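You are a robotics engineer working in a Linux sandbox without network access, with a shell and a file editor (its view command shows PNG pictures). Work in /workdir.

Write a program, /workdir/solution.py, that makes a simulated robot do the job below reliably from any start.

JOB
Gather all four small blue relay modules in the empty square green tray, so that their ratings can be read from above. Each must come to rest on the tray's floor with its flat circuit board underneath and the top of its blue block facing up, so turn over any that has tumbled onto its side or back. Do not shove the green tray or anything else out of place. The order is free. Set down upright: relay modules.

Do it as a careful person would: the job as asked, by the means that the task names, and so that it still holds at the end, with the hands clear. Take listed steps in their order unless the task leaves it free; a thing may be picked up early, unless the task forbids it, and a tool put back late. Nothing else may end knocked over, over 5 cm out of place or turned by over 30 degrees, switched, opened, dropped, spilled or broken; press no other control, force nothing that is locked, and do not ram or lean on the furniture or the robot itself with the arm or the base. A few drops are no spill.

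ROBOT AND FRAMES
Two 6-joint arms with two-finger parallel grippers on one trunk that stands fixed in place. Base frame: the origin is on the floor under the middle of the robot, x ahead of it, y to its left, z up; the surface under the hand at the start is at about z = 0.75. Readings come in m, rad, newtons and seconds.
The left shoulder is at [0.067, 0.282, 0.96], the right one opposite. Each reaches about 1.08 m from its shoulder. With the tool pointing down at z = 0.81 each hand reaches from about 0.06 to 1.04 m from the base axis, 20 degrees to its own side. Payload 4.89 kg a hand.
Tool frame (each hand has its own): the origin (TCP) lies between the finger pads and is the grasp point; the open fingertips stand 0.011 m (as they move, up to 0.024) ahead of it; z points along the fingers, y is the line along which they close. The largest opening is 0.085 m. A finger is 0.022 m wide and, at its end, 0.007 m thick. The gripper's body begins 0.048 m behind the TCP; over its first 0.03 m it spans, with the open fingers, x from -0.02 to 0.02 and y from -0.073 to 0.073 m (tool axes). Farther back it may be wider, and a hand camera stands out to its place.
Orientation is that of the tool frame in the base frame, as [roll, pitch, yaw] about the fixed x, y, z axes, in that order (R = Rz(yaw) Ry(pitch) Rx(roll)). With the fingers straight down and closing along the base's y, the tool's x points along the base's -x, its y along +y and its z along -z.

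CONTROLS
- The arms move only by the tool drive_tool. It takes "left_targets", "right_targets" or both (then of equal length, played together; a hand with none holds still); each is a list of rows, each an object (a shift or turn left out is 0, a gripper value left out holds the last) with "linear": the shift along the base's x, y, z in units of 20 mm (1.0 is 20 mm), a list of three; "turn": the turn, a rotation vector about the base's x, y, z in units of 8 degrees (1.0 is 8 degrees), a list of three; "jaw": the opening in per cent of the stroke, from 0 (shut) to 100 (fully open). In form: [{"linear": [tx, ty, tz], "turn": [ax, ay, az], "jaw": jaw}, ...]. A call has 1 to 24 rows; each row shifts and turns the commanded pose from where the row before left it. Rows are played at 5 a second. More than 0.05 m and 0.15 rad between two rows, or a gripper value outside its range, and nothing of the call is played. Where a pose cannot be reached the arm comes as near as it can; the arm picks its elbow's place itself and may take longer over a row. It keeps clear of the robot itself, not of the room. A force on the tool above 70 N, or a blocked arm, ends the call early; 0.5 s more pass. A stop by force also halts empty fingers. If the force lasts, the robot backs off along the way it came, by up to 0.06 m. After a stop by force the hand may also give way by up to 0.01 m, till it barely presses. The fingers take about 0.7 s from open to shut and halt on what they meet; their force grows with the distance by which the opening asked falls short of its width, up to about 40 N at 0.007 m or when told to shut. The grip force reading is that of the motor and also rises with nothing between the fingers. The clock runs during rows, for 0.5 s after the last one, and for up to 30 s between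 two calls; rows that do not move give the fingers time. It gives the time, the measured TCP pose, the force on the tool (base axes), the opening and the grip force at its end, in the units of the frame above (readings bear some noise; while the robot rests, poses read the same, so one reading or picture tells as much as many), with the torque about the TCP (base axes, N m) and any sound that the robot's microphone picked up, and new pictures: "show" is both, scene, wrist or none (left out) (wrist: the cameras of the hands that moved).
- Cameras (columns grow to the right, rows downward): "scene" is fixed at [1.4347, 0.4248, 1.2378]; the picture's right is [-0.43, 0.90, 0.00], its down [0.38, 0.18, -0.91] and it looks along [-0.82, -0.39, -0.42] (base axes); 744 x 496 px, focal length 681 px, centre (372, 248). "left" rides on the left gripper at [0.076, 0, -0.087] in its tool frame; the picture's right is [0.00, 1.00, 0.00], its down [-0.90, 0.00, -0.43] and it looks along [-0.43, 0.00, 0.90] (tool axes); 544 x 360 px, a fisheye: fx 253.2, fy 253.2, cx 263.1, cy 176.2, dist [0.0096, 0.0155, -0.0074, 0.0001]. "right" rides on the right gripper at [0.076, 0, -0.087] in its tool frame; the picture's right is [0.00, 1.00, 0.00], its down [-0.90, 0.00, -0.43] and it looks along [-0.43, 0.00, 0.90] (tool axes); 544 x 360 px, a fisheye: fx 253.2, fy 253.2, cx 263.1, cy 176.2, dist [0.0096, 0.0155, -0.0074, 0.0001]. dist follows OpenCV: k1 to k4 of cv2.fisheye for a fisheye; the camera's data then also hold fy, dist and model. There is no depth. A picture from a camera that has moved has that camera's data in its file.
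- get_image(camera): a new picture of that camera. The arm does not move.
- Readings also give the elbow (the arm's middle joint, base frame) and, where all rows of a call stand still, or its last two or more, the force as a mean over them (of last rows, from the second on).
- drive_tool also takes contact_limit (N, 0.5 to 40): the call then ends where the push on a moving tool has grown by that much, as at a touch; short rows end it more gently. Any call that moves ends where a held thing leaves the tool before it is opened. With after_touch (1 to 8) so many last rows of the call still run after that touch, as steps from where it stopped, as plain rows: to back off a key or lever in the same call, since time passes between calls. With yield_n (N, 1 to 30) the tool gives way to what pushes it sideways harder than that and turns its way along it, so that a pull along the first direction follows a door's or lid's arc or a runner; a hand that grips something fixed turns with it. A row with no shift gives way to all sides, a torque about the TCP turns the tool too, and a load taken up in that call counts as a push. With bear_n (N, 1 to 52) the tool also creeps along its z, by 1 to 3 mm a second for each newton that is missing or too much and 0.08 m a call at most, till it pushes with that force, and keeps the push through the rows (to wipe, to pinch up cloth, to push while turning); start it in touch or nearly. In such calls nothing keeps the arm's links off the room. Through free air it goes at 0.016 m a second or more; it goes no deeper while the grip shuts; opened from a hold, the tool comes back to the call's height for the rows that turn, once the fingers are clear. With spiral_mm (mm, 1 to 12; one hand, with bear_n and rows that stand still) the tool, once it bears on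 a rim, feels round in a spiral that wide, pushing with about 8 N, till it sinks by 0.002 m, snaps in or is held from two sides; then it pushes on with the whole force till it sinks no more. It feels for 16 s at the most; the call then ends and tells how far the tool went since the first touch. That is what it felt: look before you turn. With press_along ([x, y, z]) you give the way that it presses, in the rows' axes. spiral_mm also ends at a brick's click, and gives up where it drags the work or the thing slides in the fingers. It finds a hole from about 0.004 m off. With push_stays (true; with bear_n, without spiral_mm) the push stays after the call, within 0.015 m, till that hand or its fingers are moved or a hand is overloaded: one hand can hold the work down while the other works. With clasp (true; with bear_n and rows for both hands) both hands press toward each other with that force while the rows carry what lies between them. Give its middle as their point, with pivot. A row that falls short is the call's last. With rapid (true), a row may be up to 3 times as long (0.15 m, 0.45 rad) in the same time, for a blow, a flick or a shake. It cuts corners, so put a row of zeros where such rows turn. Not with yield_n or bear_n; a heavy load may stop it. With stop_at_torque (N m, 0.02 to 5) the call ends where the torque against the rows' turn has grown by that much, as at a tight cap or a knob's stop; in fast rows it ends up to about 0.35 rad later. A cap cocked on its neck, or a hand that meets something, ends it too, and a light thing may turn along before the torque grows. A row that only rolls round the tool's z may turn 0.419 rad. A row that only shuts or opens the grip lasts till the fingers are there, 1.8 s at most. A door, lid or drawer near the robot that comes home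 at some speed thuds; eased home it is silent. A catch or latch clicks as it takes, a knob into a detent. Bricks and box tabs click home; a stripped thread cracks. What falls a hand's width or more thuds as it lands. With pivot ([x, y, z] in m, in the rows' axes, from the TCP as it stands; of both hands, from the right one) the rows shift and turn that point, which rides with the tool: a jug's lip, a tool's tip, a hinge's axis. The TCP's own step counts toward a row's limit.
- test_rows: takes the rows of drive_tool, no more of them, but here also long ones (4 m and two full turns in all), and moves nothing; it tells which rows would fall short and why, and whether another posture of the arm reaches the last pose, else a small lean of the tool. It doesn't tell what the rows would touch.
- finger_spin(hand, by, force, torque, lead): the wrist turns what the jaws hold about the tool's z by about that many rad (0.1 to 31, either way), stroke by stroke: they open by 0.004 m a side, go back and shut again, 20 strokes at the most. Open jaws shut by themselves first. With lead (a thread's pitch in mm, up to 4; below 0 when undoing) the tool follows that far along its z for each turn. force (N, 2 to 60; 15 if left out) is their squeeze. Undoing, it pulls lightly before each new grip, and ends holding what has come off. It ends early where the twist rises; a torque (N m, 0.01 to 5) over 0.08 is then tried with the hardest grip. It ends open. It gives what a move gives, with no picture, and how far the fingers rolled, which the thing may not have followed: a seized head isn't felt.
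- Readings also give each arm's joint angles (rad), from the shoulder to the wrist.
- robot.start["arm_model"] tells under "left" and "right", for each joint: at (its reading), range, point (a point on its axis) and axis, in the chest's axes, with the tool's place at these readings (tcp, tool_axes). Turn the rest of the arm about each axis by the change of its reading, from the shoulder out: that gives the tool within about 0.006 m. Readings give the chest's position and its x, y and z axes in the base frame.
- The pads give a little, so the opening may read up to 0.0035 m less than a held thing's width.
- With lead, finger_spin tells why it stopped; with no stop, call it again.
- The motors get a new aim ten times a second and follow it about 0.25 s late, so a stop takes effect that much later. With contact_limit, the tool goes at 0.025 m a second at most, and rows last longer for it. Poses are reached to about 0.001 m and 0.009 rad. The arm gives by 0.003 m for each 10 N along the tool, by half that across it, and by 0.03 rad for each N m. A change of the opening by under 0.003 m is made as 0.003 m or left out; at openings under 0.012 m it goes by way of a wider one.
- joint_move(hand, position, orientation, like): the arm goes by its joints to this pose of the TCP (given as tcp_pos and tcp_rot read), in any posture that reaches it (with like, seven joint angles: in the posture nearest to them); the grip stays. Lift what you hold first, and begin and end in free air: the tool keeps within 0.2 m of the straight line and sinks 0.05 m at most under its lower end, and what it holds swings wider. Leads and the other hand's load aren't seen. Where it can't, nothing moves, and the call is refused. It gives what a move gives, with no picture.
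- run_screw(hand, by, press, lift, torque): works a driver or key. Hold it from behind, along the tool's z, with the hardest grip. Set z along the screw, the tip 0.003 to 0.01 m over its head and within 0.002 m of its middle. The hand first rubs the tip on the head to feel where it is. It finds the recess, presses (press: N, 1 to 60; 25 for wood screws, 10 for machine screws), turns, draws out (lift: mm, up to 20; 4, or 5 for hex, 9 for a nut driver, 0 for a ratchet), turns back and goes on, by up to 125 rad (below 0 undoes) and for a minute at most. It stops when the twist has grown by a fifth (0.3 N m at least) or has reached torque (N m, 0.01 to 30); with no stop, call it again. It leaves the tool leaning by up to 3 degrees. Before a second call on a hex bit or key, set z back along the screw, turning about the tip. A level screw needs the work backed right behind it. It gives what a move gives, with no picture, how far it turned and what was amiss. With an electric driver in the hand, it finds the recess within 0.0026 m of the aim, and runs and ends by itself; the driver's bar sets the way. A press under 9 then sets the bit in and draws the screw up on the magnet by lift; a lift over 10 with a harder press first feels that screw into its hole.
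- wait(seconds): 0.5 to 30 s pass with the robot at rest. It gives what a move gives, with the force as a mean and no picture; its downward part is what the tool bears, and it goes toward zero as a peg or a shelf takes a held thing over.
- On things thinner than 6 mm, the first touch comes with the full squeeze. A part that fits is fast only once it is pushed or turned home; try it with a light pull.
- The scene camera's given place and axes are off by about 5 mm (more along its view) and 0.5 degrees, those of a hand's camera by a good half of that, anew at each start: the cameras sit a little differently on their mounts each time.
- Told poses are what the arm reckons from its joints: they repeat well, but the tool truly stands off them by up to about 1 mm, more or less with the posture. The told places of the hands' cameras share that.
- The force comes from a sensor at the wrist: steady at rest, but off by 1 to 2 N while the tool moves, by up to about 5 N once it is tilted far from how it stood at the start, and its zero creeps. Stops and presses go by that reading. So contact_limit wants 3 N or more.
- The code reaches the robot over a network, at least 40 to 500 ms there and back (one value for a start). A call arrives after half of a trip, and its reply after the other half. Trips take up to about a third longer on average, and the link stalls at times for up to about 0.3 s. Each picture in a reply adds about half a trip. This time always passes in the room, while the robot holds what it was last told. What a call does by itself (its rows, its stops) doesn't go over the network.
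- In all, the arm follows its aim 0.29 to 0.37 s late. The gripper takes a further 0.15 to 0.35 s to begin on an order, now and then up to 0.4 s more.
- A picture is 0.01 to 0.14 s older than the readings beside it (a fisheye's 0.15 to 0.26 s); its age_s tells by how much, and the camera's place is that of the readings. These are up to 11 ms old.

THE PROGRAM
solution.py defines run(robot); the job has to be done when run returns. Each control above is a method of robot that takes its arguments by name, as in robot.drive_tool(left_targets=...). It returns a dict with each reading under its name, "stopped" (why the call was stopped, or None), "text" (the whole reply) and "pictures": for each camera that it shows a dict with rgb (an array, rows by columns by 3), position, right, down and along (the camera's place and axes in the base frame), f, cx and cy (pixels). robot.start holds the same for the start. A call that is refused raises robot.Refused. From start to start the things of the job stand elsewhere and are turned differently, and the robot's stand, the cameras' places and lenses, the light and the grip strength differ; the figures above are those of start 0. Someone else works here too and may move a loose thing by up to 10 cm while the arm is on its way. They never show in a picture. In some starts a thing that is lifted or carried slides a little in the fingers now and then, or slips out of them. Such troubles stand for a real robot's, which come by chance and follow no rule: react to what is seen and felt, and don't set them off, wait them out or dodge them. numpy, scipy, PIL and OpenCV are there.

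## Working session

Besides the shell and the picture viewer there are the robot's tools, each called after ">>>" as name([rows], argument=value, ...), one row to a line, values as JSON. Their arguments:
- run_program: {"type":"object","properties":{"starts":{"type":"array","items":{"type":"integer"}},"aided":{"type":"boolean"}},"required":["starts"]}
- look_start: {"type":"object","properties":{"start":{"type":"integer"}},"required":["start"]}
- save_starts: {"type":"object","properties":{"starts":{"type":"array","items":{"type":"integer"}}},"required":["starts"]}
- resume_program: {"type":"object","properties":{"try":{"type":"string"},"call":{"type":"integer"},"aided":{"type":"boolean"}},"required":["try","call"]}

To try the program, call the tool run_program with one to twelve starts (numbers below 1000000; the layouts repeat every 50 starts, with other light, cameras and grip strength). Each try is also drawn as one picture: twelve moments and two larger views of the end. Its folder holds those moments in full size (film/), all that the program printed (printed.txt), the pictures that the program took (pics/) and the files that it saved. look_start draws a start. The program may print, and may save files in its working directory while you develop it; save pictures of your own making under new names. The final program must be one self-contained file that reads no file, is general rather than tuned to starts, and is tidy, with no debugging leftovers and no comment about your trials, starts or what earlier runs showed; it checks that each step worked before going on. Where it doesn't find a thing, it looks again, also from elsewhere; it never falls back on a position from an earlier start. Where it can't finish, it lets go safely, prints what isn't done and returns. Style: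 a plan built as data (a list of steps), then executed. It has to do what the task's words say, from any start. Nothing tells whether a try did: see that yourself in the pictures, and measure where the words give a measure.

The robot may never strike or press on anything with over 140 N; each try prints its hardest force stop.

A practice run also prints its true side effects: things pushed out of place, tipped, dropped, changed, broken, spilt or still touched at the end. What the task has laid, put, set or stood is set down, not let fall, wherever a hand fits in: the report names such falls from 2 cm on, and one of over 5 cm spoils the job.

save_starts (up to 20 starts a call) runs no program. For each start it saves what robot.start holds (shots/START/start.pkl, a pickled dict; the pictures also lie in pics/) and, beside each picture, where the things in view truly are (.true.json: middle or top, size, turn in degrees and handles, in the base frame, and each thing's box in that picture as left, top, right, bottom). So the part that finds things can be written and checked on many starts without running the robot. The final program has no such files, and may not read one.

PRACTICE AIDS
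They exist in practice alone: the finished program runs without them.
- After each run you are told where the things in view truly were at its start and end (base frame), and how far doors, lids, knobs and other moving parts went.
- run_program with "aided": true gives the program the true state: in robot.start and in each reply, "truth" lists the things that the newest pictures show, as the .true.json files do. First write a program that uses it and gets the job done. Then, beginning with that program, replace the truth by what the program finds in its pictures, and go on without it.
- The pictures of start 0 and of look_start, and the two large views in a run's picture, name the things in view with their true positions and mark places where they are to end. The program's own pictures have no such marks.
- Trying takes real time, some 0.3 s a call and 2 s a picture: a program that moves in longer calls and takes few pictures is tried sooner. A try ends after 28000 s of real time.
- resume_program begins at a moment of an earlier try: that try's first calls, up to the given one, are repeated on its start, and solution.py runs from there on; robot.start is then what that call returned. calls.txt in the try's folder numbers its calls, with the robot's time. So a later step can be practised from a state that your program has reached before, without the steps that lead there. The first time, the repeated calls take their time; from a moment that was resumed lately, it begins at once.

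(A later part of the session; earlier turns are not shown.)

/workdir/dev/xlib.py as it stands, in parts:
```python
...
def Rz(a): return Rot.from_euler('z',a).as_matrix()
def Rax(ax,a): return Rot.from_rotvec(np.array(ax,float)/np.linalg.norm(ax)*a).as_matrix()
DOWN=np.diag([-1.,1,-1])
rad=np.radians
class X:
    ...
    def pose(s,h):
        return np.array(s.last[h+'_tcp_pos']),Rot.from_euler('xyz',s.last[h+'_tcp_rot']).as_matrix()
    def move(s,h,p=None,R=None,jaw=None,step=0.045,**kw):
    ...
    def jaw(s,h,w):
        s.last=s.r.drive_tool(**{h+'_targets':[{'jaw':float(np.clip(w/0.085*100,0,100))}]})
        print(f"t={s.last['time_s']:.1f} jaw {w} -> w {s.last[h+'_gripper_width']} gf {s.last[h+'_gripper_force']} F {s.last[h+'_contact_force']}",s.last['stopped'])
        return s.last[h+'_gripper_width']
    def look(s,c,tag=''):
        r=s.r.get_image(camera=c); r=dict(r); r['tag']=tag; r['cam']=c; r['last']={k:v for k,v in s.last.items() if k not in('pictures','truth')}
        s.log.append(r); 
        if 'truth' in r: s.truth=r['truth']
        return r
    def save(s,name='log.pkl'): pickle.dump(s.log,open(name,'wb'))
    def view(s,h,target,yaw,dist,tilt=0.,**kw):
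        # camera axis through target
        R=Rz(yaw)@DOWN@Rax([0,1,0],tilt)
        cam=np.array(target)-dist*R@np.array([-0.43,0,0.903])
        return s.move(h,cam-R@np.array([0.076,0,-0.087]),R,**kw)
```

View /workdir/pics/cC.png

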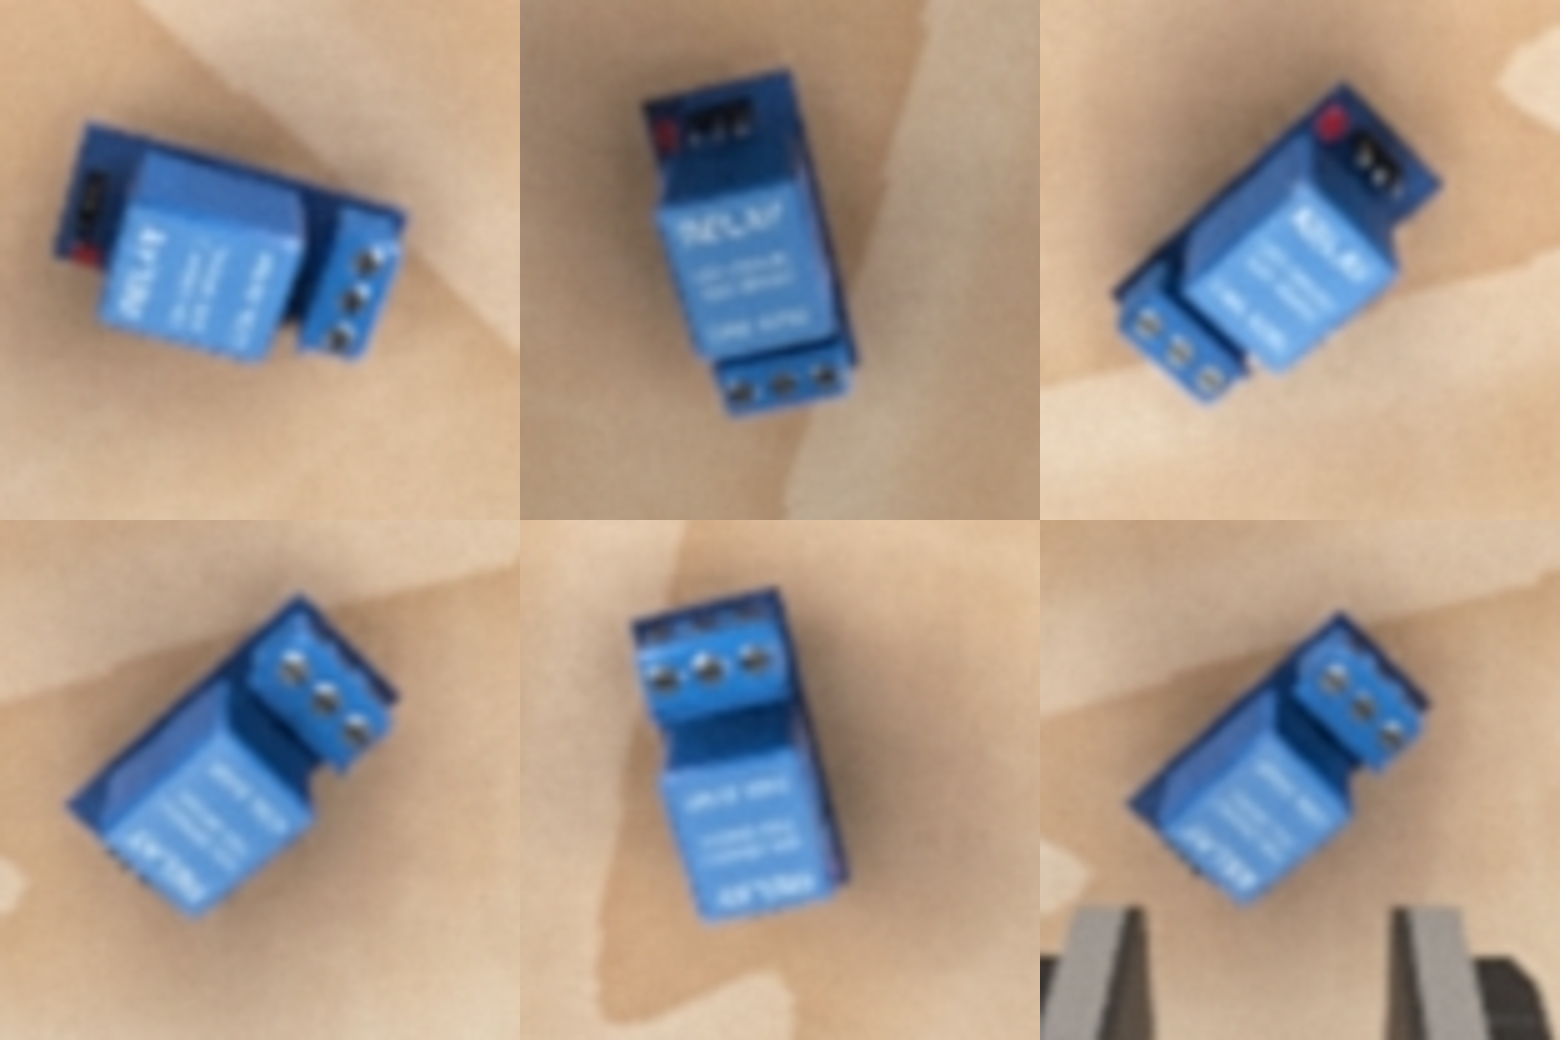

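View /workdir/pics/cB.png

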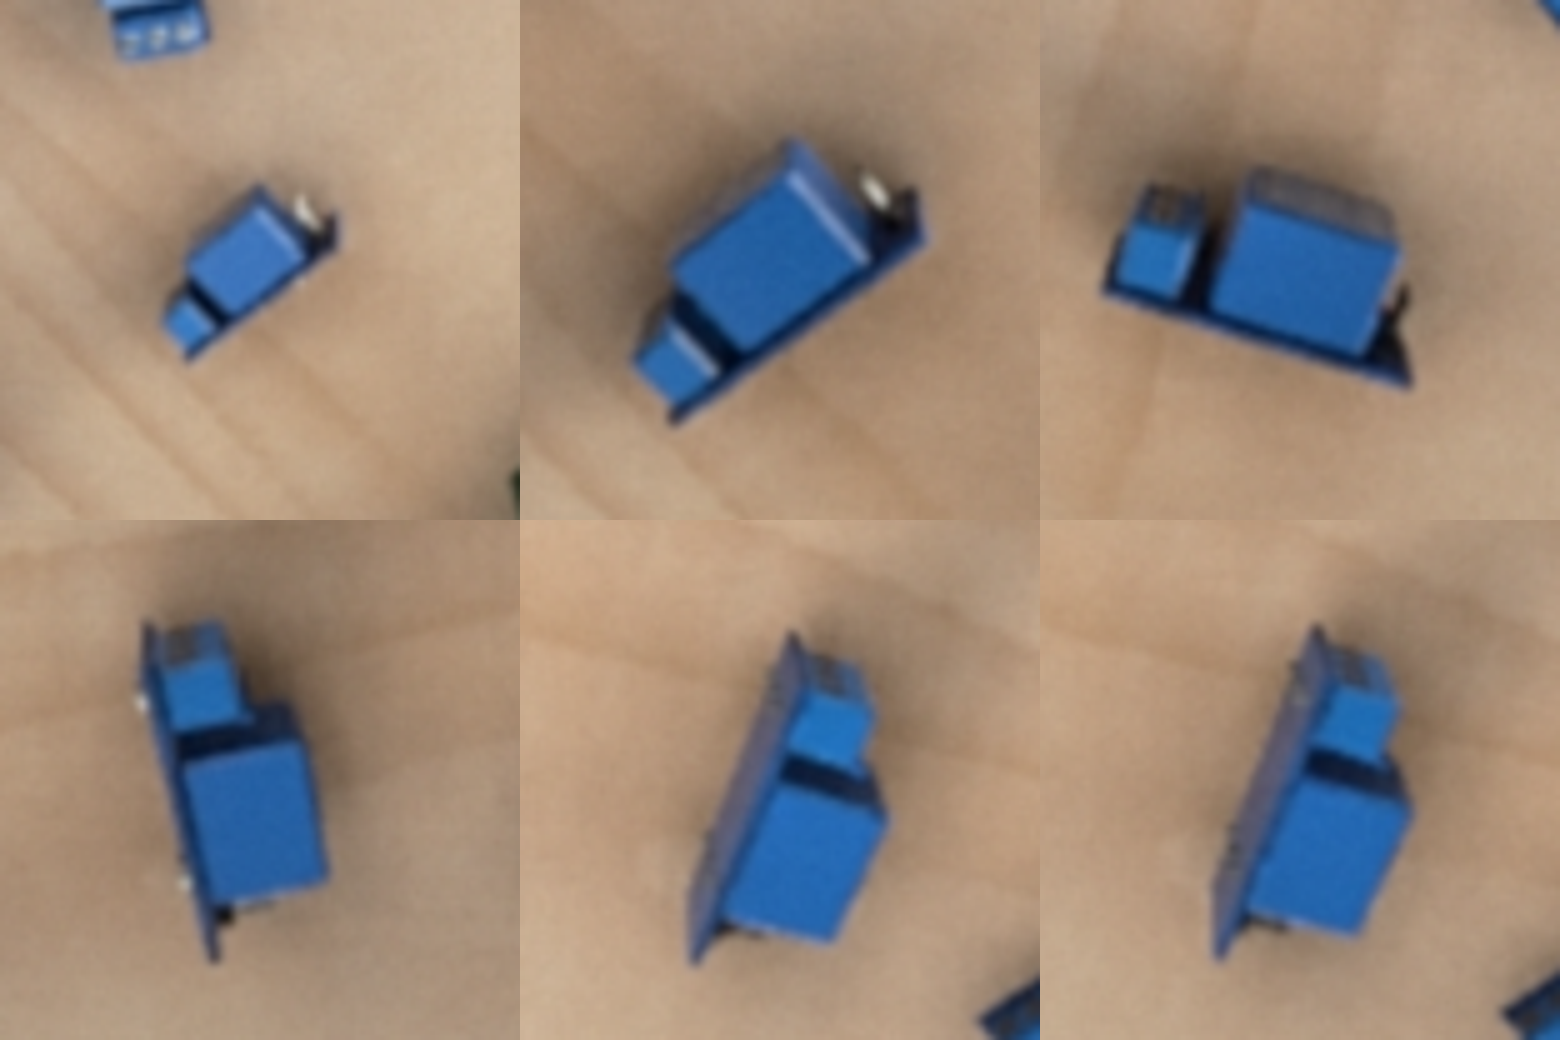

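View /workdir/runs/002_start0/film.png

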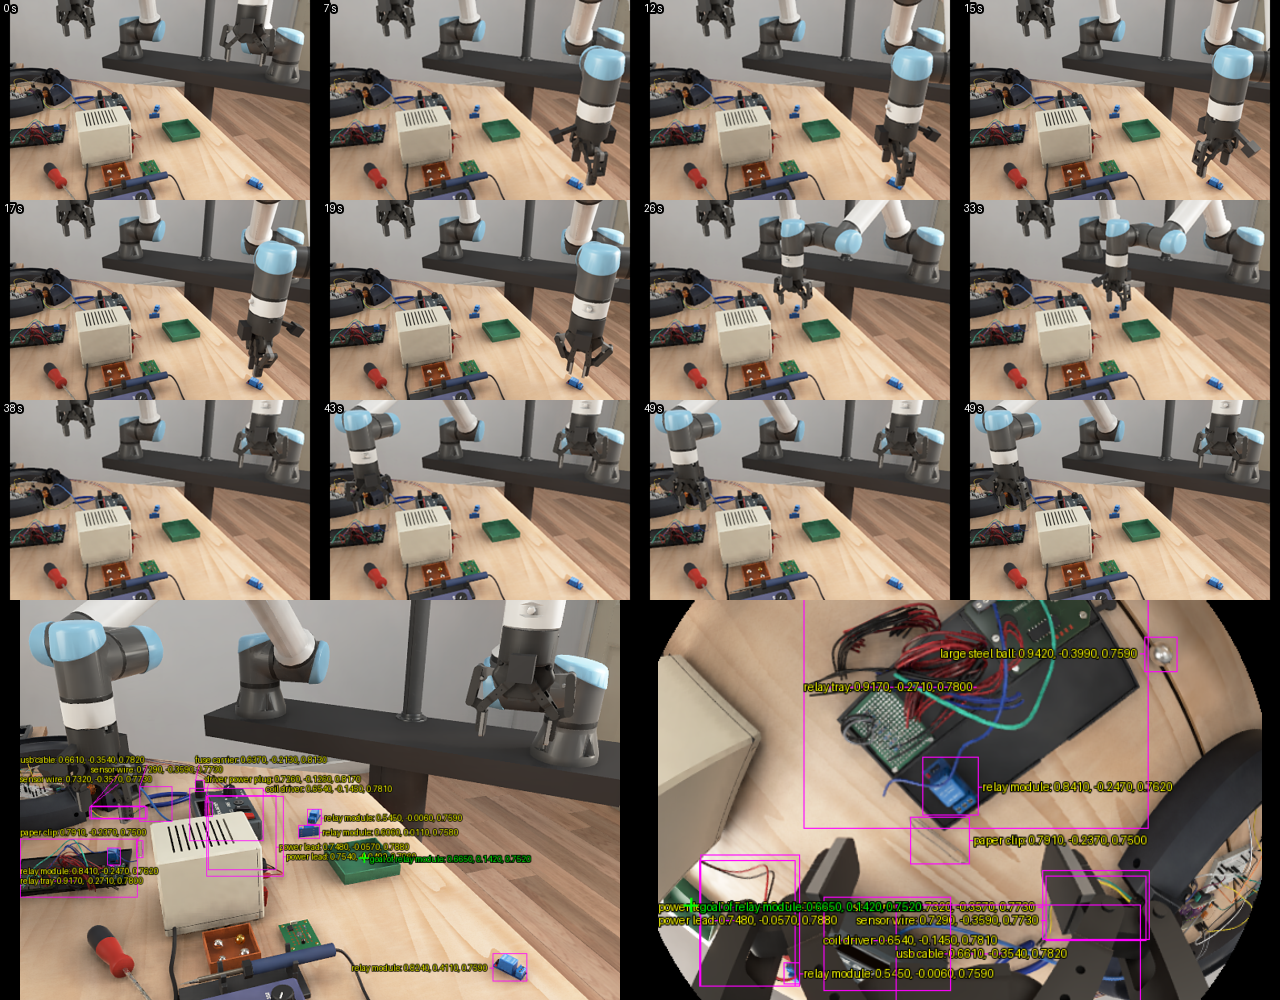

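```bash
cd /workdir; python3 -c "
from PIL import Image
p='runs/002_start0/pics/'
M=Image.new('RGB',(1500,900))
for i,n in enumerate(['013','015','018']):
    M.paste(Image.open(p+n+'_scene.png').crop((544,130,744,490)).resize((500,900),Image.BICUBIC),(500*i,0))
M.save('pics/g.png')
M=Image.new('RGB',(1632,1080))
for i,n in enumerate(['020_left','025_left','038_right','043_right']):
    M.paste(Image.open(p+n+'.png').resize((816,540),Image.BICUBIC),(816*(i%2),540*(i//2)))
M.save('pics/w.png')
"
```

```text
(no output)
```

View /workdir/pics/g.png

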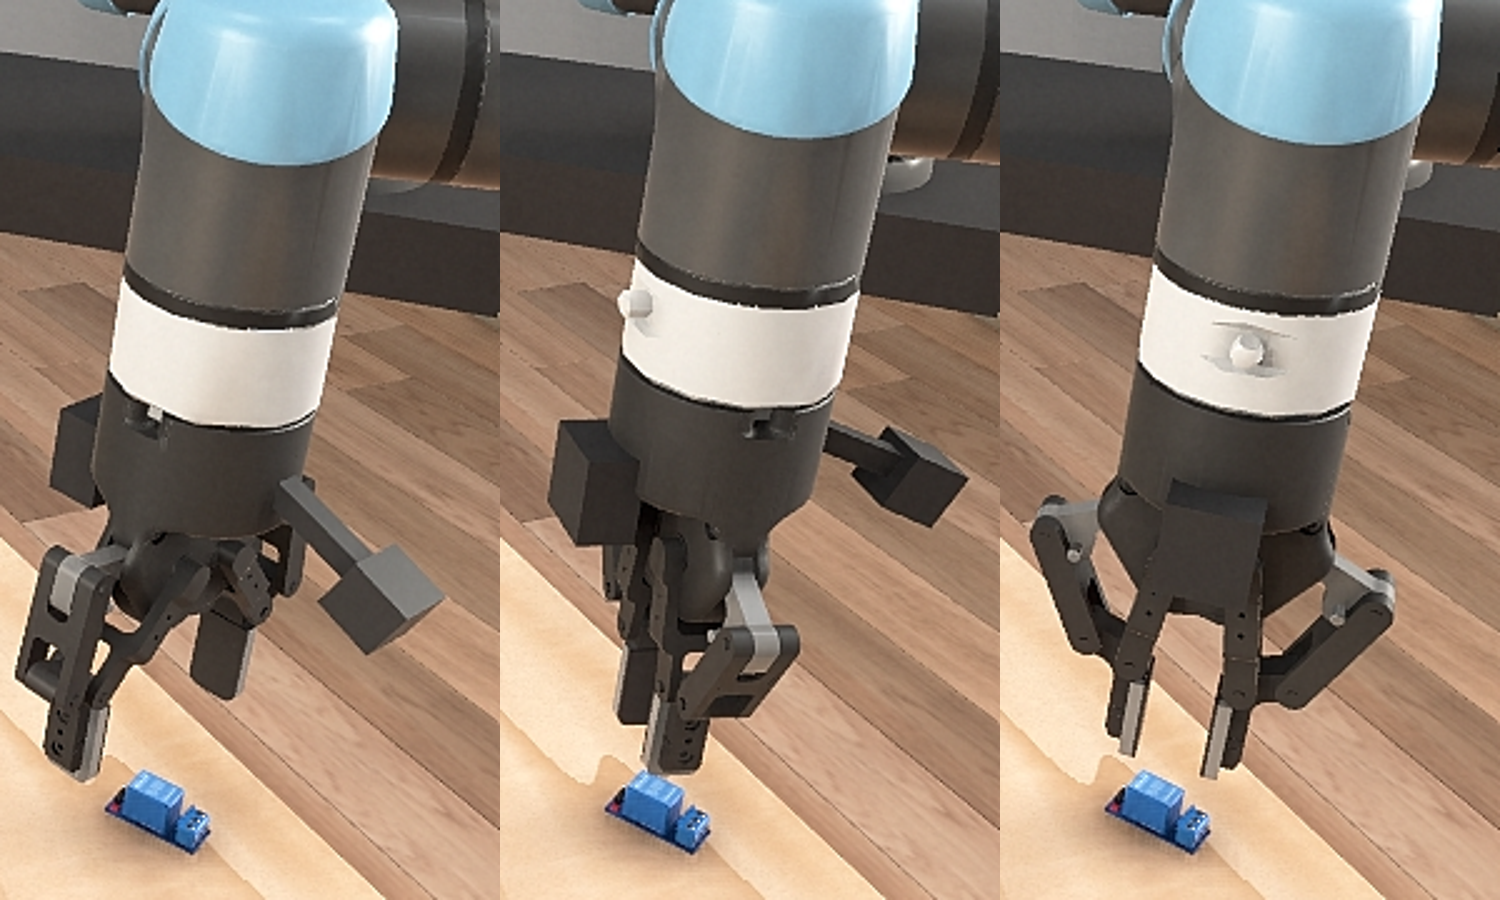

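View /workdir/pics/w.png

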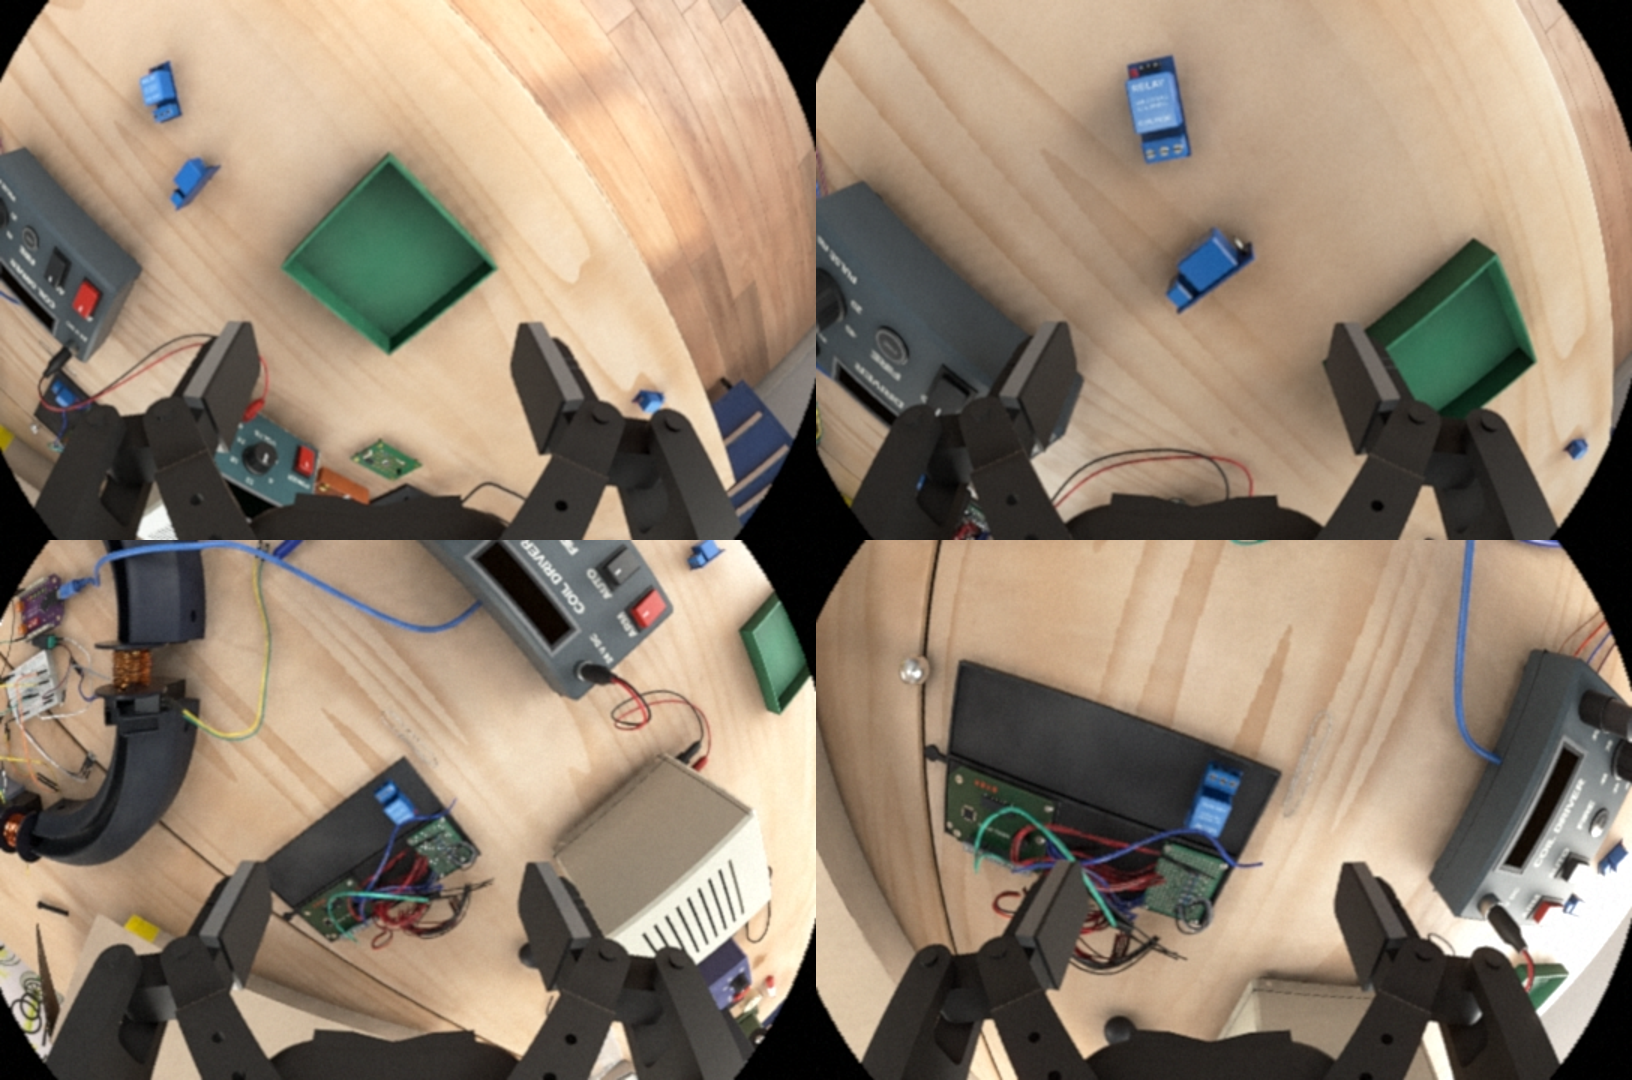

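```bash
cd /workdir; cat > dev/e2.py <<'E'
def tip(w): return 0.011+np.sqrt(0.0571**2-(w/2-0.0049)**2)-0.0435
def run(robot):
    x=X(robot); H='left'
    def mod(p):
        ms=[t for t in x.last.get('truth',x.truth) if t['name']=='relay module']
        t=min(ms,key=lambda t:np.linalg.norm(np.array(t['centre'])-p)); print('   truth',t['centre'],t['yaw'],t['tilt'],t['foot_top_z']); return t
    C=np.array([0.824,0.411,0.759]);B=np.array([0.606,0.011,0.758]);A=np.array([0.841,-0.247,0.762])
    try:
        for w in (0.015,0.04,0.06):
            x.move(H,[0.76,0.28,0.785],DOWN,jaw=w); x.jaw(H,w)
            r=x.move(H,[0.76,0.28,0.76],DOWN,contact_limit=3,step=0.002)
            print('tip model',tip(w),r['text'][:300])
            x.move(H,[0.76,0.28,0.785],DOWN)
        R=Rz(rad(73))@DOWN
        ey=Rz(rad(163))[:,1]
        g=C+ey*0.002
        x.move(H,[g[0],g[1],0.82],R,jaw=0.035); x.look(H,'C')
        x.move(H,[g[0],g[1],0.75+0.007+0.024],R,contact_limit=5); x.look(H,'C')
        x.jaw(H,0); mod(C); x.look(H,'held')
        x.move(H,[g[0],g[1],0.82],R); mod(C); x.look(H,'held'); x.look('scene','held')
        x.move(H,[g[0],g[1],0.787],R)
        x.move(H,[g[0],g[1],0.775],R,contact_limit=3,step=0.002); mod(C)
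        x.jaw(H,0.025); mod(C)
        x.move(H,[g[0],g[1],0.82],R)
        for h in (0.014,0.009,0.0055,0.003):
            t=mod(C); c=np.array(t['centre']); R=Rz(rad(t['yaw']-180))@DOWN
            x.move(H,[c[0],c[1],0.82],R,jaw=0.055)
            x.move(H,[c[0],c[1],0.75+h+tip(0.03)],R,contact_limit=5); x.look(H,'Cend')
            print('height',h); x.jaw(H,0); mod(C); x.look(H,'Cend'); x.jaw(H,0.055)
            x.move(H,[c[0],c[1],0.82],R)
        x.move(H,[0.75,0.3,0.9],DOWN)
        # flip B: top faces yaw -139
        top=Rz(rad(-139))[:,0]; ax=np.cross([0,0,1],top)
        R0=Rz(rad(41))@DOWN  # tool x = top
        a=rad(38)
        R1=Rax(ax,a)@R0
        # corner c1 = tip + 0.011 * tool x ; h of c1 = -d+22cos a
        d=0.005
        c1=B+top*(-0.008-d+0.022*np.cos(a)); c1[2]=0.7515
        p1=c1-R1@np.array([0.011,0,tip(0.039)])
        x.move(H,p1+[0,0,0.1],R0,jaw=0.055); x.look(H,'B')
        x.move(H,p1+[0,0,0.04],R1); x.look(H,'B')
        x.move(H,p1,R1,contact_limit=5); x.look(H,'B'); x.look('scene','flip'); mod(B)
        x.jaw(H,0); mod(B); x.look(H,'flip')
        x.move(H,p1+[0,0,0.03],R1); mod(B)
        R2=Rax(ax,a-rad(90))@R0
        c2=B.copy(); c2[2]=0.7515
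        p2=c2-R2@np.array([-0.011,0,tip(0.039)])
        x.move(H,p2+[0,0,0.03],R2); mod(B); x.look(H,'flip')
        x.move(H,p2,R2,contact_limit=4); mod(B); x.look('scene','flip')
        x.jaw(H,0.05); mod(B); x.look(H,'flip')
        x.move(H,p2+[0,0,0.05],R2); mod(B)
        x.move(H,[0.6,0.35,1.0],DOWN)
        H='right'
        x.view(H,A,0,0.3); x.look(H,'A')
        ey=Rz(rad(-51))[:,1]; R=Rz(rad(39))@DOWN; g=A+ey*0.001
        x.move(H,[g[0],g[1],0.83],R,jaw=0.032); x.look(H,'A')
        x.move(H,[g[0],g[1],0.753+0.007+0.024],R,contact_limit=4); x.look(H,'A'); mod(A)
        x.jaw(H,0); mod(A)
        x.move(H,[g[0],g[1],0.85],R,contact_limit=4); mod(A); x.look(H,'A');x.look('scene','A')
        x.move(H,[g[0],g[1],0.9],R)
        R=Rz(rad(45))@DOWN; T=np.array([0.665,0.142,0])+Rz(rad(45))@[-0.022,-0.02,0]
        x.move(H,T+[0,0,0.9],R); x.look(H,'T')
        x.move(H,T+[0,0,0.815],R); x.look(H,'T')
        x.move(H,T+[0,0,0.778],R,contact_limit=3);x.look(H,'T'); mod(T+[0,0,.76])
        x.jaw(H,0.024); x.move(H,T+[0,0,0.85],R); x.look(H,'T'); mod(T+[0,0,.76])
    finally:
        x.save()
E
cat dev/xlib.py dev/e2.py > solution.py
```

```text
(no output)
```

>>> run_program(starts=[0], aided=true)

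```text
start 0: the program ran to its end; ended at 102 s after 92 calls; force stops 0; side effects: none; picture: runs/003_start0/film.png
truly, at the start (base frame, m): relay module middle [0.841, -0.247, 0.762], turned -51.0 degrees; pin tray top [0.665, 0.142, 0.752], turned -135.0 degrees; relay module middle [0.606, 0.011, 0.758], turned -139.0 degrees; relay module middle [0.824, 0.411, 0.759], turned 163.0 degrees; relay module middle [0.545, -0.006, 0.759], turned 100.0 degrees; fuse carrier middle [0.637, -0.213, 0.813], turned -135.0 degrees; driver power plug middle [0.726, -0.126, 0.817], turned -135.0 degrees; pulse dial middle [0.604, -0.165, 0.805], turned to -60.0 degrees (shut -120.0, open 120.0); usb cable middle [0.661, -0.354, 0.782]; fire button middle [0.628, -0.129, 0.797], slid to -0.0 (shut 0.0, open 0.002); auto switch middle [0.652, -0.104, 0.8], turned to 8.0 degrees (shut 8.0, open -8.0); coil driver middle [0.654, -0.145, 0.781], turned -135.0 degrees; sensor wire middle [0.732, -0.357, 0.773]; sensor wire middle [0.729, -0.359, 0.773]; arm switch middle [0.677, -0.08, 0.8], turned to 8.0 degrees (shut 8.0, open -8.0); pliers handle middle [0.607, -0.303, 0.755], turned to 0.0 degrees (shut 0.0, open 30.0)
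truly, at the end (base frame, m): relay module middle [0.664, 0.112, 0.761], turned -45.0 degrees; pin tray top [0.665, 0.142, 0.752], turned -135.0 degrees; relay module middle [0.606, 0.011, 0.759], turned 37.0 degrees; relay module middle [0.824, 0.411, 0.759], turned 163.0 degrees; relay module middle [0.545, -0.006, 0.759], turned 100.0 degrees; pin tray middle [0.665, 0.142, 0.76], turned -135.0 degrees; banana plug middle [0.786, 0.011, 0.77], turned -135.0 degrees; banana plug middle [0.799, 0.024, 0.77], turned -135.0 degrees; volts dial middle [0.822, 0.035, 0.805], turned to 0.0 degrees (shut -120.0, open 120.0); power lead middle [0.754, -0.049, 0.786]; arm switch middle [0.677, -0.08, 0.8], turned to 8.0 degrees (shut 8.0, open -8.0); power lead middle [0.748, -0.057, 0.788]; supply power switch middle [0.857, 0.064, 0.78], turned to 8.0 degrees (shut 8.0, open -8.0); auto switch middle [0.652, -0.104, 0.8], turned to 8.0 degrees (shut 8.0, open -8.0); sensor circuit board middle [0.887, 0.138, 0.758], turned -135.0 degrees; driver power plug middle [0.726, -0.126, 0.817], turned -135.0 degrees
truly, parts that move: pulse dial turns from -120 (shut) to 120 (open) degrees: -60 at the start, -60 to -60 on the way, -60 at the end; fire button slides from 0 (shut) to 2 (open) mm: -0 at the start, -0 to -0 on the way, -0 at the end; auto switch turns from 8 (shut) to -8 (open) degrees: 8 at the start, 8 to 8 on the way, 8 at the end; arm switch turns from 8 (shut) to -8 (open) degrees: 8 at the start, 8 to 8 on the way, 8 at the end; pliers handle turns from 0 (shut) to 30 (open) degrees: 0 at the start, 0 to 0 on the way, 0 at the end; supply power switch turns from 8 (shut) to -8 (open) degrees: 8 at the start, 8 to 8 on the way, 8 at the end; volts dial turns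 from -120 (shut) to 120 (open) degrees: 0 at the start, 0 to 0 on the way, 0 at the end; soldering station power switch turns from 8 (shut) to -8 (open) degrees: 8 at the start, 8 to 8 on the way, 8 at the end
[0.606, 0.011, 0.758] -139.0 94 [0.749, 0.768]
t=71.1 jaw 0 -> w 0.0388 gf 39.7 F [-1.7, 1.1, -0.6] None
   truth [0.606, 0.011, 0.758] -133.0 94 [0.749, 0.768]
t=72.1 left at [0.5995 0.0054 0.8054] err [ 0.8  0.7 -0.8] 0.25deg F [-1.3, 0.7, -3.6] w 0.0388 gf 39.5
   truth [0.607, 0.012, 0.788] -126.0 94 [0.778, 0.797]
t=75.1 left at [0.6129 0.0179 0.8051] err [-1.5 -0.4  1. ] 0.20deg F [1.5, -0.2, 1.7] w 0.0388 gf 39.7
   truth [0.599, 0.006, 0.796] 40.0 4 [0.786, 0.805]
t=77.1 left at [0.615  0.019  0.7739] err [ 0.6  0.7 -0.2] 0.29deg F [1.1, 0.5, 2.1] w 0.0388 gf 38.9
   truth [0.601, 0.007, 0.764] 40.0 4 [0.755, 0.774]
t=78.4 jaw 0.05 -> w 0.05 gf 0.0 F [1.0, 0.0, 1.9] None
   truth [0.606, 0.011, 0.759] 37.0 0 [0.75, 0.768]
t=79.6 left at [0.6142 0.0178 0.8236] err [-0.2 -0.5 -0.5] 0.11deg F [1.0, -0.1, 1.8] w 0.05 gf 0.1
   truth [0.606, 0.011, 0.759] 37.0 0 [0.75, 0.768]
t=82.0 left at [0.5997 0.3506 1.0001] err [-0.3  0.6  0.1] 0.25deg F [0.4, 0.1, -0.6] w 0.0496 gf 0.0
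t=83.6 right at [ 0.7882 -0.2467  0.9468] err [0.2 0.3 0.9] 0.15deg F [-1.1, -0.1, 1.1] w 0.0853 gf 0.1
t=85.3 right at [ 0.8414 -0.2466  0.8299] err [-0.4 -0.2 -0.1] 0.33deg F [-1.3, -0.8, -0.1] w 0.032 gf 0.1
t=87.9 right at [ 0.8411 -0.2469  0.7834] err [-0.7 -0.5 -0.6] 0.26deg F [-0.8, -1.0, 0.7] w 0.032 gf 0.0
   truth [0.841, -0.247, 0.762] -51.0 0 [0.753, 0.771]
t=89.4 jaw 0 -> w 0.0156 gf 40.1 F [-0.9, 0.2, 0.5] None
   truth [0.841, -0.247, 0.762] -51.0 0 [0.753, 0.771]
t=92.7 right at [ 0.8428 -0.2461  0.8498] err [ 1.   0.3 -0.2] 0.31deg F [-0.9, -0.5, -0.1] w 0.0156 gf 39.7
   truth [0.842, -0.247, 0.828] -51.0 1 [0.819, 0.837]
t=93.9 right at [ 0.8417 -0.2465  0.8999] err [-0.1 -0.1 -0.1] 0.60deg F [-0.7, -0.3, -0.1] w 0.0156 gf 39.9
t=96.4 right at [0.6631 0.1126 0.9003] err [-0.5  0.3  0.3] 0.31deg F [-0.8, -0.4, 0.5] w 0.0156 gf 40.0
t=97.5 right at [0.6632 0.1126 0.8147] err [-0.4  0.3 -0.3] 0.36deg F [-0.4, -0.5, 0.3] w 0.0156 gf 39.8
STOP stopped in row 1 (right hand): the force on the tool changed by as much as was asked; the commanded pose now lies on the row's line, as far along as the tool got
t=99.9 right at [0.6641 0.1129 0.7829] err [0.5 0.6 4.9] 0.30deg F [-0.8, -0.5, 0.4] w 0.0152 gf 40.4
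   truth [0.664, 0.112, 0.761] -45.0 0 [0.752, 0.77]
t=101.2 jaw 0.024 -> w 0.024 gf 0.0 F [-0.5, -0.7, 0.8] None
t=102.3 right at [0.6636 0.1116 0.8497] err [ 0.  -0.7 -0.3] 0.34deg F [-0.8, 0.1, 0.9] w 0.024 gf 0.1
   truth [0.664, 0.112, 0.761] -45.0 0 [0.752, 0.77]
```

```bash
cd /workdir; cat runs/003_start0/printed.txt | cut -c1-220 | grep -v "^left_\|^right_\|^time_s"
```

```text
t=2.0 left at [0.7603 0.2796 0.7856] err [ 0.3 -0.4  0.6] 0.15deg F [0.4, 0.6, 0.6] w 0.0152 gf 0.1
t=2.9 jaw 0.015 -> w 0.0152 gf 0.1 F [0.2, 0.6, 0.6] None
STOP stopped in row 8 (left hand): the force on the tool changed by as much as was asked; the commanded pose now lies on the row's line, as far along as the tool got
t=5.0 left at [0.7606 0.2795 0.7739] err [ 0.6 -0.5 13.9] 0.09deg F [-0.2, 0.6, 0.9] w 0.0152 gf 0.1
tip model 0.024540774889547215 time_s: 5.0
t=5.9 left at [0.759  0.2799 0.7844] err [-1.  -0.1 -0.6] 0.09deg F [-0.1, 0.2, -0.4] w 0.0152 gf 0.0
t=7.3 left at [0.761  0.2804 0.7858] err [1.  0.4 0.8] 0.09deg F [-0.4, 0.1, -0.2] w 0.0404 gf 0.1
t=8.2 jaw 0.04 -> w 0.0404 gf 0.1 F [-0.3, 0.3, -0.3] None
STOP stopped in row 9 (left hand): the force on the tool changed by as much as was asked; the commanded pose now lies on the row's line, as far along as the tool got
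t=10.5 left at [0.76   0.2802 0.7724] err [ 0.   0.2 12.4] 0.52deg F [-0.1, 0.5, 1.3] w 0.0404 gf 0.1
tip model 0.022567231635519866 time_s: 10.5
t=11.4 left at [0.7601 0.2803 0.7844] err [ 0.1  0.3 -0.6] 0.15deg F [0.1, 0.2, -0.8] w 0.0404 gf 0.1
t=12.8 left at [0.7601 0.2799 0.7858] err [ 0.1 -0.1  0.8] 0.15deg F [0.2, 0.4, -0.4] w 0.0604 gf 0.0
t=13.6 jaw 0.06 -> w 0.0604 gf 0.0 F [0.2, 0.4, -0.4] None
STOP stopped in row 10 (left hand): the force on the tool changed by as much as was asked; the commanded pose now lies on the row's line, as far along as the tool got
t=16.3 left at [0.7595 0.2795 0.7686] err [-0.5 -0.5  8.6] 0.09deg F [-0.1, 0.3, 0.9] w 0.0604 gf 0.4
tip model 0.01878742535943874 time_s: 16.3
t=17.1 left at [0.7605 0.28   0.7845] err [ 0.5  0.  -0.5] 0.25deg F [0.1, 0.3, -0.3] w 0.0604 gf 0.1
t=19.8 left at [0.8232 0.4095 0.8201] err [-0.2  0.4  0.1] 0.14deg F [0.1, 0.2, 0.5] w 0.0352 gf 0.0
t=22.1 left at [0.8235 0.4089 0.7811] err [ 0.1 -0.2  0.1] 0.13deg F [0.4, -0.2, 0.5] w 0.0352 gf 0.1
t=23.6 jaw 0 -> w 0.0156 gf 40.0 F [0.6, -0.2, 0.6] None
   truth [0.824, 0.411, 0.759] 163.0 0 [0.75, 0.768]
t=24.6 left at [0.8238 0.4091 0.8188] err [ 0.4  0.  -1.2] 0.17deg F [0.0, 1.2, -0.1] w 0.0156 gf 40.2
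   truth [0.825, 0.411, 0.797] 163.0 0 [0.788, 0.806]
t=25.6 left at [0.8229 0.4091 0.788 ] err [-0.5  0.   1. ] 0.32deg F [-0.2, 0.0, 0.5] w 0.0156 gf 39.6
STOP stopped in row 6 (left hand): the force on the tool changed by as much as was asked; the commanded pose now lies on the row's line, as far along as the tool got
t=27.3 left at [0.824  0.4087 0.7811] err [ 0.6 -0.4  6.1] 0.29deg F [-0.3, 0.2, 0.9] w 0.0152 gf 39.5
   truth [0.825, 0.411, 0.759] 163.0 0 [0.75, 0.768]
t=28.6 jaw 0.025 -> w 0.0252 gf 0.0 F [-0.4, 0.6, 0.5] None
   truth [0.825, 0.411, 0.759] 163.0 0 [0.75, 0.768]
t=29.5 left at [0.8226 0.409  0.8205] err [-0.8 -0.1  0.5] 0.44deg F [0.4, 0.6, -0.1] w 0.0252 gf 0.1
   truth [0.825, 0.411, 0.759] 163.0 0 [0.75, 0.768]
t=32.6 left at [0.8252 0.4115 0.8195] err [ 0.2  0.5 -0.5] 0.40deg F [0.1, 0.5, 0.3] w 0.0552 gf 0.1
t=34.5 left at [0.8255 0.4114 0.7881] err [0.5 0.4 0.4] 0.32deg F [-0.2, 0.7, 0.4] w 0.0552 gf 0.2
height 0.014
t=36.0 jaw 0 -> w 0.0192 gf 40.1 F [-0.6, 0.8, 0.9] None
   truth [0.826, 0.414, 0.759] 163.0 1 [0.75, 0.768]
t=37.5 jaw 0.055 -> w 0.0548 gf 0.0 F [-0.3, 0.8, 0.4] None
t=38.4 left at [0.8243 0.411  0.8193] err [-0.7  0.  -0.7] 0.20deg F [0.3, 0.7, -0.3] w 0.0548 gf 0.0
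   truth [0.826, 0.414, 0.759] 163.0 0 [0.75, 0.768]
t=39.2 left at [0.8266 0.4134 0.8205] err [ 0.6 -0.6  0.5] 0.20deg F [-0.4, 0.6, -0.4] w 0.0548 gf 0.1
t=41.4 left at [0.8264 0.4144 0.7832] err [0.4 0.4 0.5] 0.57deg F [-0.8, 0.9, 0.3] w 0.0548 gf 0.0
height 0.009
t=43.1 jaw 0 -> w 0.0188 gf 39.8 F [0.2, 0.6, 5.1] None
   truth [0.827, 0.417, 0.759] 163.0 0 [0.75, 0.768]
t=45.1 jaw 0.055 -> w 0.0548 gf 0.1 F [-0.1, 0.8, 0.0] None
t=45.9 left at [0.8256 0.4143 0.8171] err [-0.4  0.3 -2.9] 0.27deg F [0.1, 0.6, -0.1] w 0.0548 gf 0.0
   truth [0.826, 0.417, 0.759] 163.0 0 [0.75, 0.768]
t=46.8 left at [0.8263 0.417  0.8207] err [0.3 0.  0.7] 0.31deg F [-0.4, -0.1, -0.4] w 0.0548 gf 0.0
t=49.1 left at [0.8257 0.4167 0.7793] err [-0.3 -0.3  0.1] 0.27deg F [-0.1, 1.3, 0.5] w 0.0548 gf 0.1
height 0.0055
t=51.2 jaw 0 -> w 0.0308 gf 39.8 F [0.3, 1.0, 0.6] None
   truth [0.825, 0.414, 0.759] 163.0 0 [0.75, 0.768]
t=52.6 jaw 0.055 -> w 0.0555 gf 0.0 F [0.0, 0.5, 0.4] None
t=53.4 left at [0.826  0.4167 0.8193] err [ 0.  -0.3 -0.7] 0.45deg F [0.0, 0.5, -0.1] w 0.0555 gf 0.0
   truth [0.825, 0.414, 0.759] 163.0 0 [0.75, 0.768]
t=54.2 left at [0.8257 0.4145 0.8207] err [0.7 0.5 0.7] 0.28deg F [0.0, 0.5, -0.1] w 0.0555 gf 0.0
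t=56.6 left at [0.8244 0.4141 0.7767] err [-0.6  0.1  0. ] 0.47deg F [-0.3, 0.1, 0.3] w 0.0555 gf 0.1
height 0.003
t=58.8 jaw 0 -> w 0.0308 gf 39.9 F [-0.5, 0.3, 0.3] None
   truth [0.824, 0.411, 0.759] 163.0 0 [0.75, 0.768]
t=60.3 jaw 0.055 -> w 0.0555 gf 0.2 F [-0.1, 0.0, 0.3] None
t=61.3 left at [0.8244 0.4137 0.8203] err [-0.6 -0.3  0.3] 0.49deg F [0.2, 0.7, 0.2] w 0.0555 gf 0.1
t=62.8 left at [0.7503 0.3005 0.8988] err [ 0.3  0.5 -1.2] 0.23deg F [0.0, 0.5, -0.7] w 0.0555 gf 0.0
t=65.0 left at [0.5992 0.0036 0.8763] err [ 0.5 -1.1  0.1] 0.33deg F [0.2, 1.2, -0.2] w 0.0555 gf 0.1
t=66.7 left at [0.5986 0.0048 0.8172] err [-0.1  0.1  1. ] 0.32deg F [-1.7, 1.2, -2.7] w 0.0555 gf 0.0
t=69.1 left at [0.5988 0.005  0.7761] err [ 0.1  0.3 -0.1] 0.41deg F [-1.6, 0.8, -2.6] w 0.0555 gf 0.1
   truth [0.606, 0.011, 0.758] -139.0 94 [0.749, 0.768]
t=71.1 jaw 0 -> w 0.0388 gf 39.7 F [-1.7, 1.1, -0.6] None
   truth [0.606, 0.011, 0.758] -133.0 94 [0.749, 0.768]
t=72.1 left at [0.5995 0.0054 0.8054] err [ 0.8  0.7 -0.8] 0.25deg F [-1.3, 0.7, -3.6] w 0.0388 gf 39.5
   truth [0.607, 0.012, 0.788] -126.0 94 [0.778, 0.797]
t=75.1 left at [0.6129 0.0179 0.8051] err [-1.5 -0.4  1. ] 0.20deg F [1.5, -0.2, 1.7] w 0.0388 gf 39.7
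   truth [0.599, 0.006, 0.796] 40.0 4 [0.786, 0.805]
t=77.1 left at [0.615  0.019  0.7739] err [ 0.6  0.7 -0.2] 0.29deg F [1.1, 0.5, 2.1] w 0.0388 gf 38.9
   truth [0.601, 0.007, 0.764] 40.0 4 [0.755, 0.774]
t=78.4 jaw 0.05 -> w 0.05 gf 0.0 F [1.0, 0.0, 1.9] None
   truth [0.606, 0.011, 0.759] 37.0 0 [0.75, 0.768]
t=79.6 left at [0.6142 0.0178 0.8236] err [-0.2 -0.5 -0.5] 0.11deg F [1.0, -0.1, 1.8] w 0.05 gf 0.1
   truth [0.606, 0.011, 0.759] 37.0 0 [0.75, 0.768]
t=82.0 left at [0.5997 0.3506 1.0001] err [-0.3  0.6  0.1] 0.25deg F [0.4, 0.1, -0.6] w 0.0496 gf 0.0
t=83.6 right at [ 0.7882 -0.2467  0.9468] err [0.2 0.3 0.9] 0.15deg F [-1.1, -0.1, 1.1] w 0.0853 gf 0.1
t=85.3 right at [ 0.8414 -0.2466  0.8299] err [-0.4 -0.2 -0.1] 0.33deg F [-1.3, -0.8, -0.1] w 0.032 gf 0.1
t=87.9 right at [ 0.8411 -0.2469  0.7834] err [-0.7 -0.5 -0.6] 0.26deg F [-0.8, -1.0, 0.7] w 0.032 gf 0.0
   truth [0.841, -0.247, 0.762] -51.0 0 [0.753, 0.771]
t=89.4 jaw 0 -> w 0.0156 gf 40.1 F [-0.9, 0.2, 0.5] None
   truth [0.841, -0.247, 0.762] -51.0 0 [0.753, 0.771]
t=92.7 right at [ 0.8428 -0.2461  0.8498] err [ 1.   0.3 -0.2] 0.31deg F [-0.9, -0.5, -0.1] w 0.0156 gf 39.7
   truth [0.842, -0.247, 0.828] -51.0 1 [0.819, 0.837]
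t=93.9 right at [ 0.8417 -0.2465  0.8999] err [-0.1 -0.1 -0.1] 0.60deg F [-0.7, -0.3, -0.1] w 0.0156 gf 39.9
t=96.4 right at [0.6631 0.1126 0.9003] err [-0.5  0.3  0.3] 0.31deg F [-0.8, -0.4, 0.5] w 0.0156 gf 40.0
t=97.5 right at [0.6632 0.1126 0.8147] err [-0.4  0.3 -0.3] 0.36deg F [-0.4, -0.5, 0.3] w 0.0156 gf 39.8
STOP stopped in row 1 (right hand): the force on the tool changed by as much as was asked; the commanded pose now lies on the row's line, as far along as the tool got
t=99.9 right at [0.6641 0.1129 0.7829] err [0.5 0.6 4.9] 0.30deg F [-0.8, -0.5, 0.4] w 0.0152 gf 40.4
   truth [0.664, 0.112, 0.761] -45.0 0 [0.752, 0.77]
t=101.2 jaw 0.024 -> w 0.024 gf 0.0 F [-0.5, -0.7, 0.8] None
t=102.3 right at [0.6636 0.1116 0.8497] err [ 0.  -0.7 -0.3] 0.34deg F [-0.8, 0.1, 0.9] w 0.024 gf 0.1
   truth [0.664, 0.112, 0.761] -45.0 0 [0.752, 0.77]
```

```bash
cd /workdir; cat > dev/e3.py <<'E'
def run(robot):
    x=X(robot)
    cmd={h:x.pose(h)[0] for h in('left','right')}
    seen={}
    def go(show=True,tag='',**t):
        n=int(max(np.ceil(np.linalg.norm(np.array(p)-cmd[h])/0.048) for h,p in t.items()))
        rows={h+'_targets':[{'linear':list((np.array(p)-cmd[h])/n/0.02)}]*n+[{}] for h,p in t.items()}
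        r=x.last=robot.drive_tool(**rows,show='wrist' if show else 'none')
        for h,p in t.items(): cmd[h]=np.array(p); print(r['time_s'],h,p,((x.pose(h)[0]-p)*1000).round(1),r['stopped'])
        if show: r=dict(r); r['tag']=tag; x.log.append(r)
        for m in r.get('truth',[]):
            if m['name']=='relay module': seen[tuple(m['centre'])]=m
    try:
        for i,xx in enumerate([0.42,0.57,0.72,0.87,0.87,0.72,0.57,0.42]):
            y=0.42 if i<4 else 0.14
            go(tag='survey',left=[xx,y,0.98],right=[xx,y-0.56,0.98])
        print(seen)
        for c in sorted(seen,key=lambda c:-c[1]):
            h='left' if np.hypot(c[0]-.06,c[1]-.42)<0.85 or c[1]>0.1 else 'right'
            if h=='right' and cmd['left'][1]<0.4: go(False,left=[0.5,0.42,0.98])
            px=min(c[0],0.94)
            for d in ([0.0,0.07],[0.0,-0.07],[0.11 if px<0.8 else -0.04,0]):
                go(tag=str(c),**{h:[px+d[0],c[1]+d[1],0.89]})
    finally:
        x.save()
E
cat dev/xlib.py dev/e3.py > solution.py
```

```text
(no output)
```

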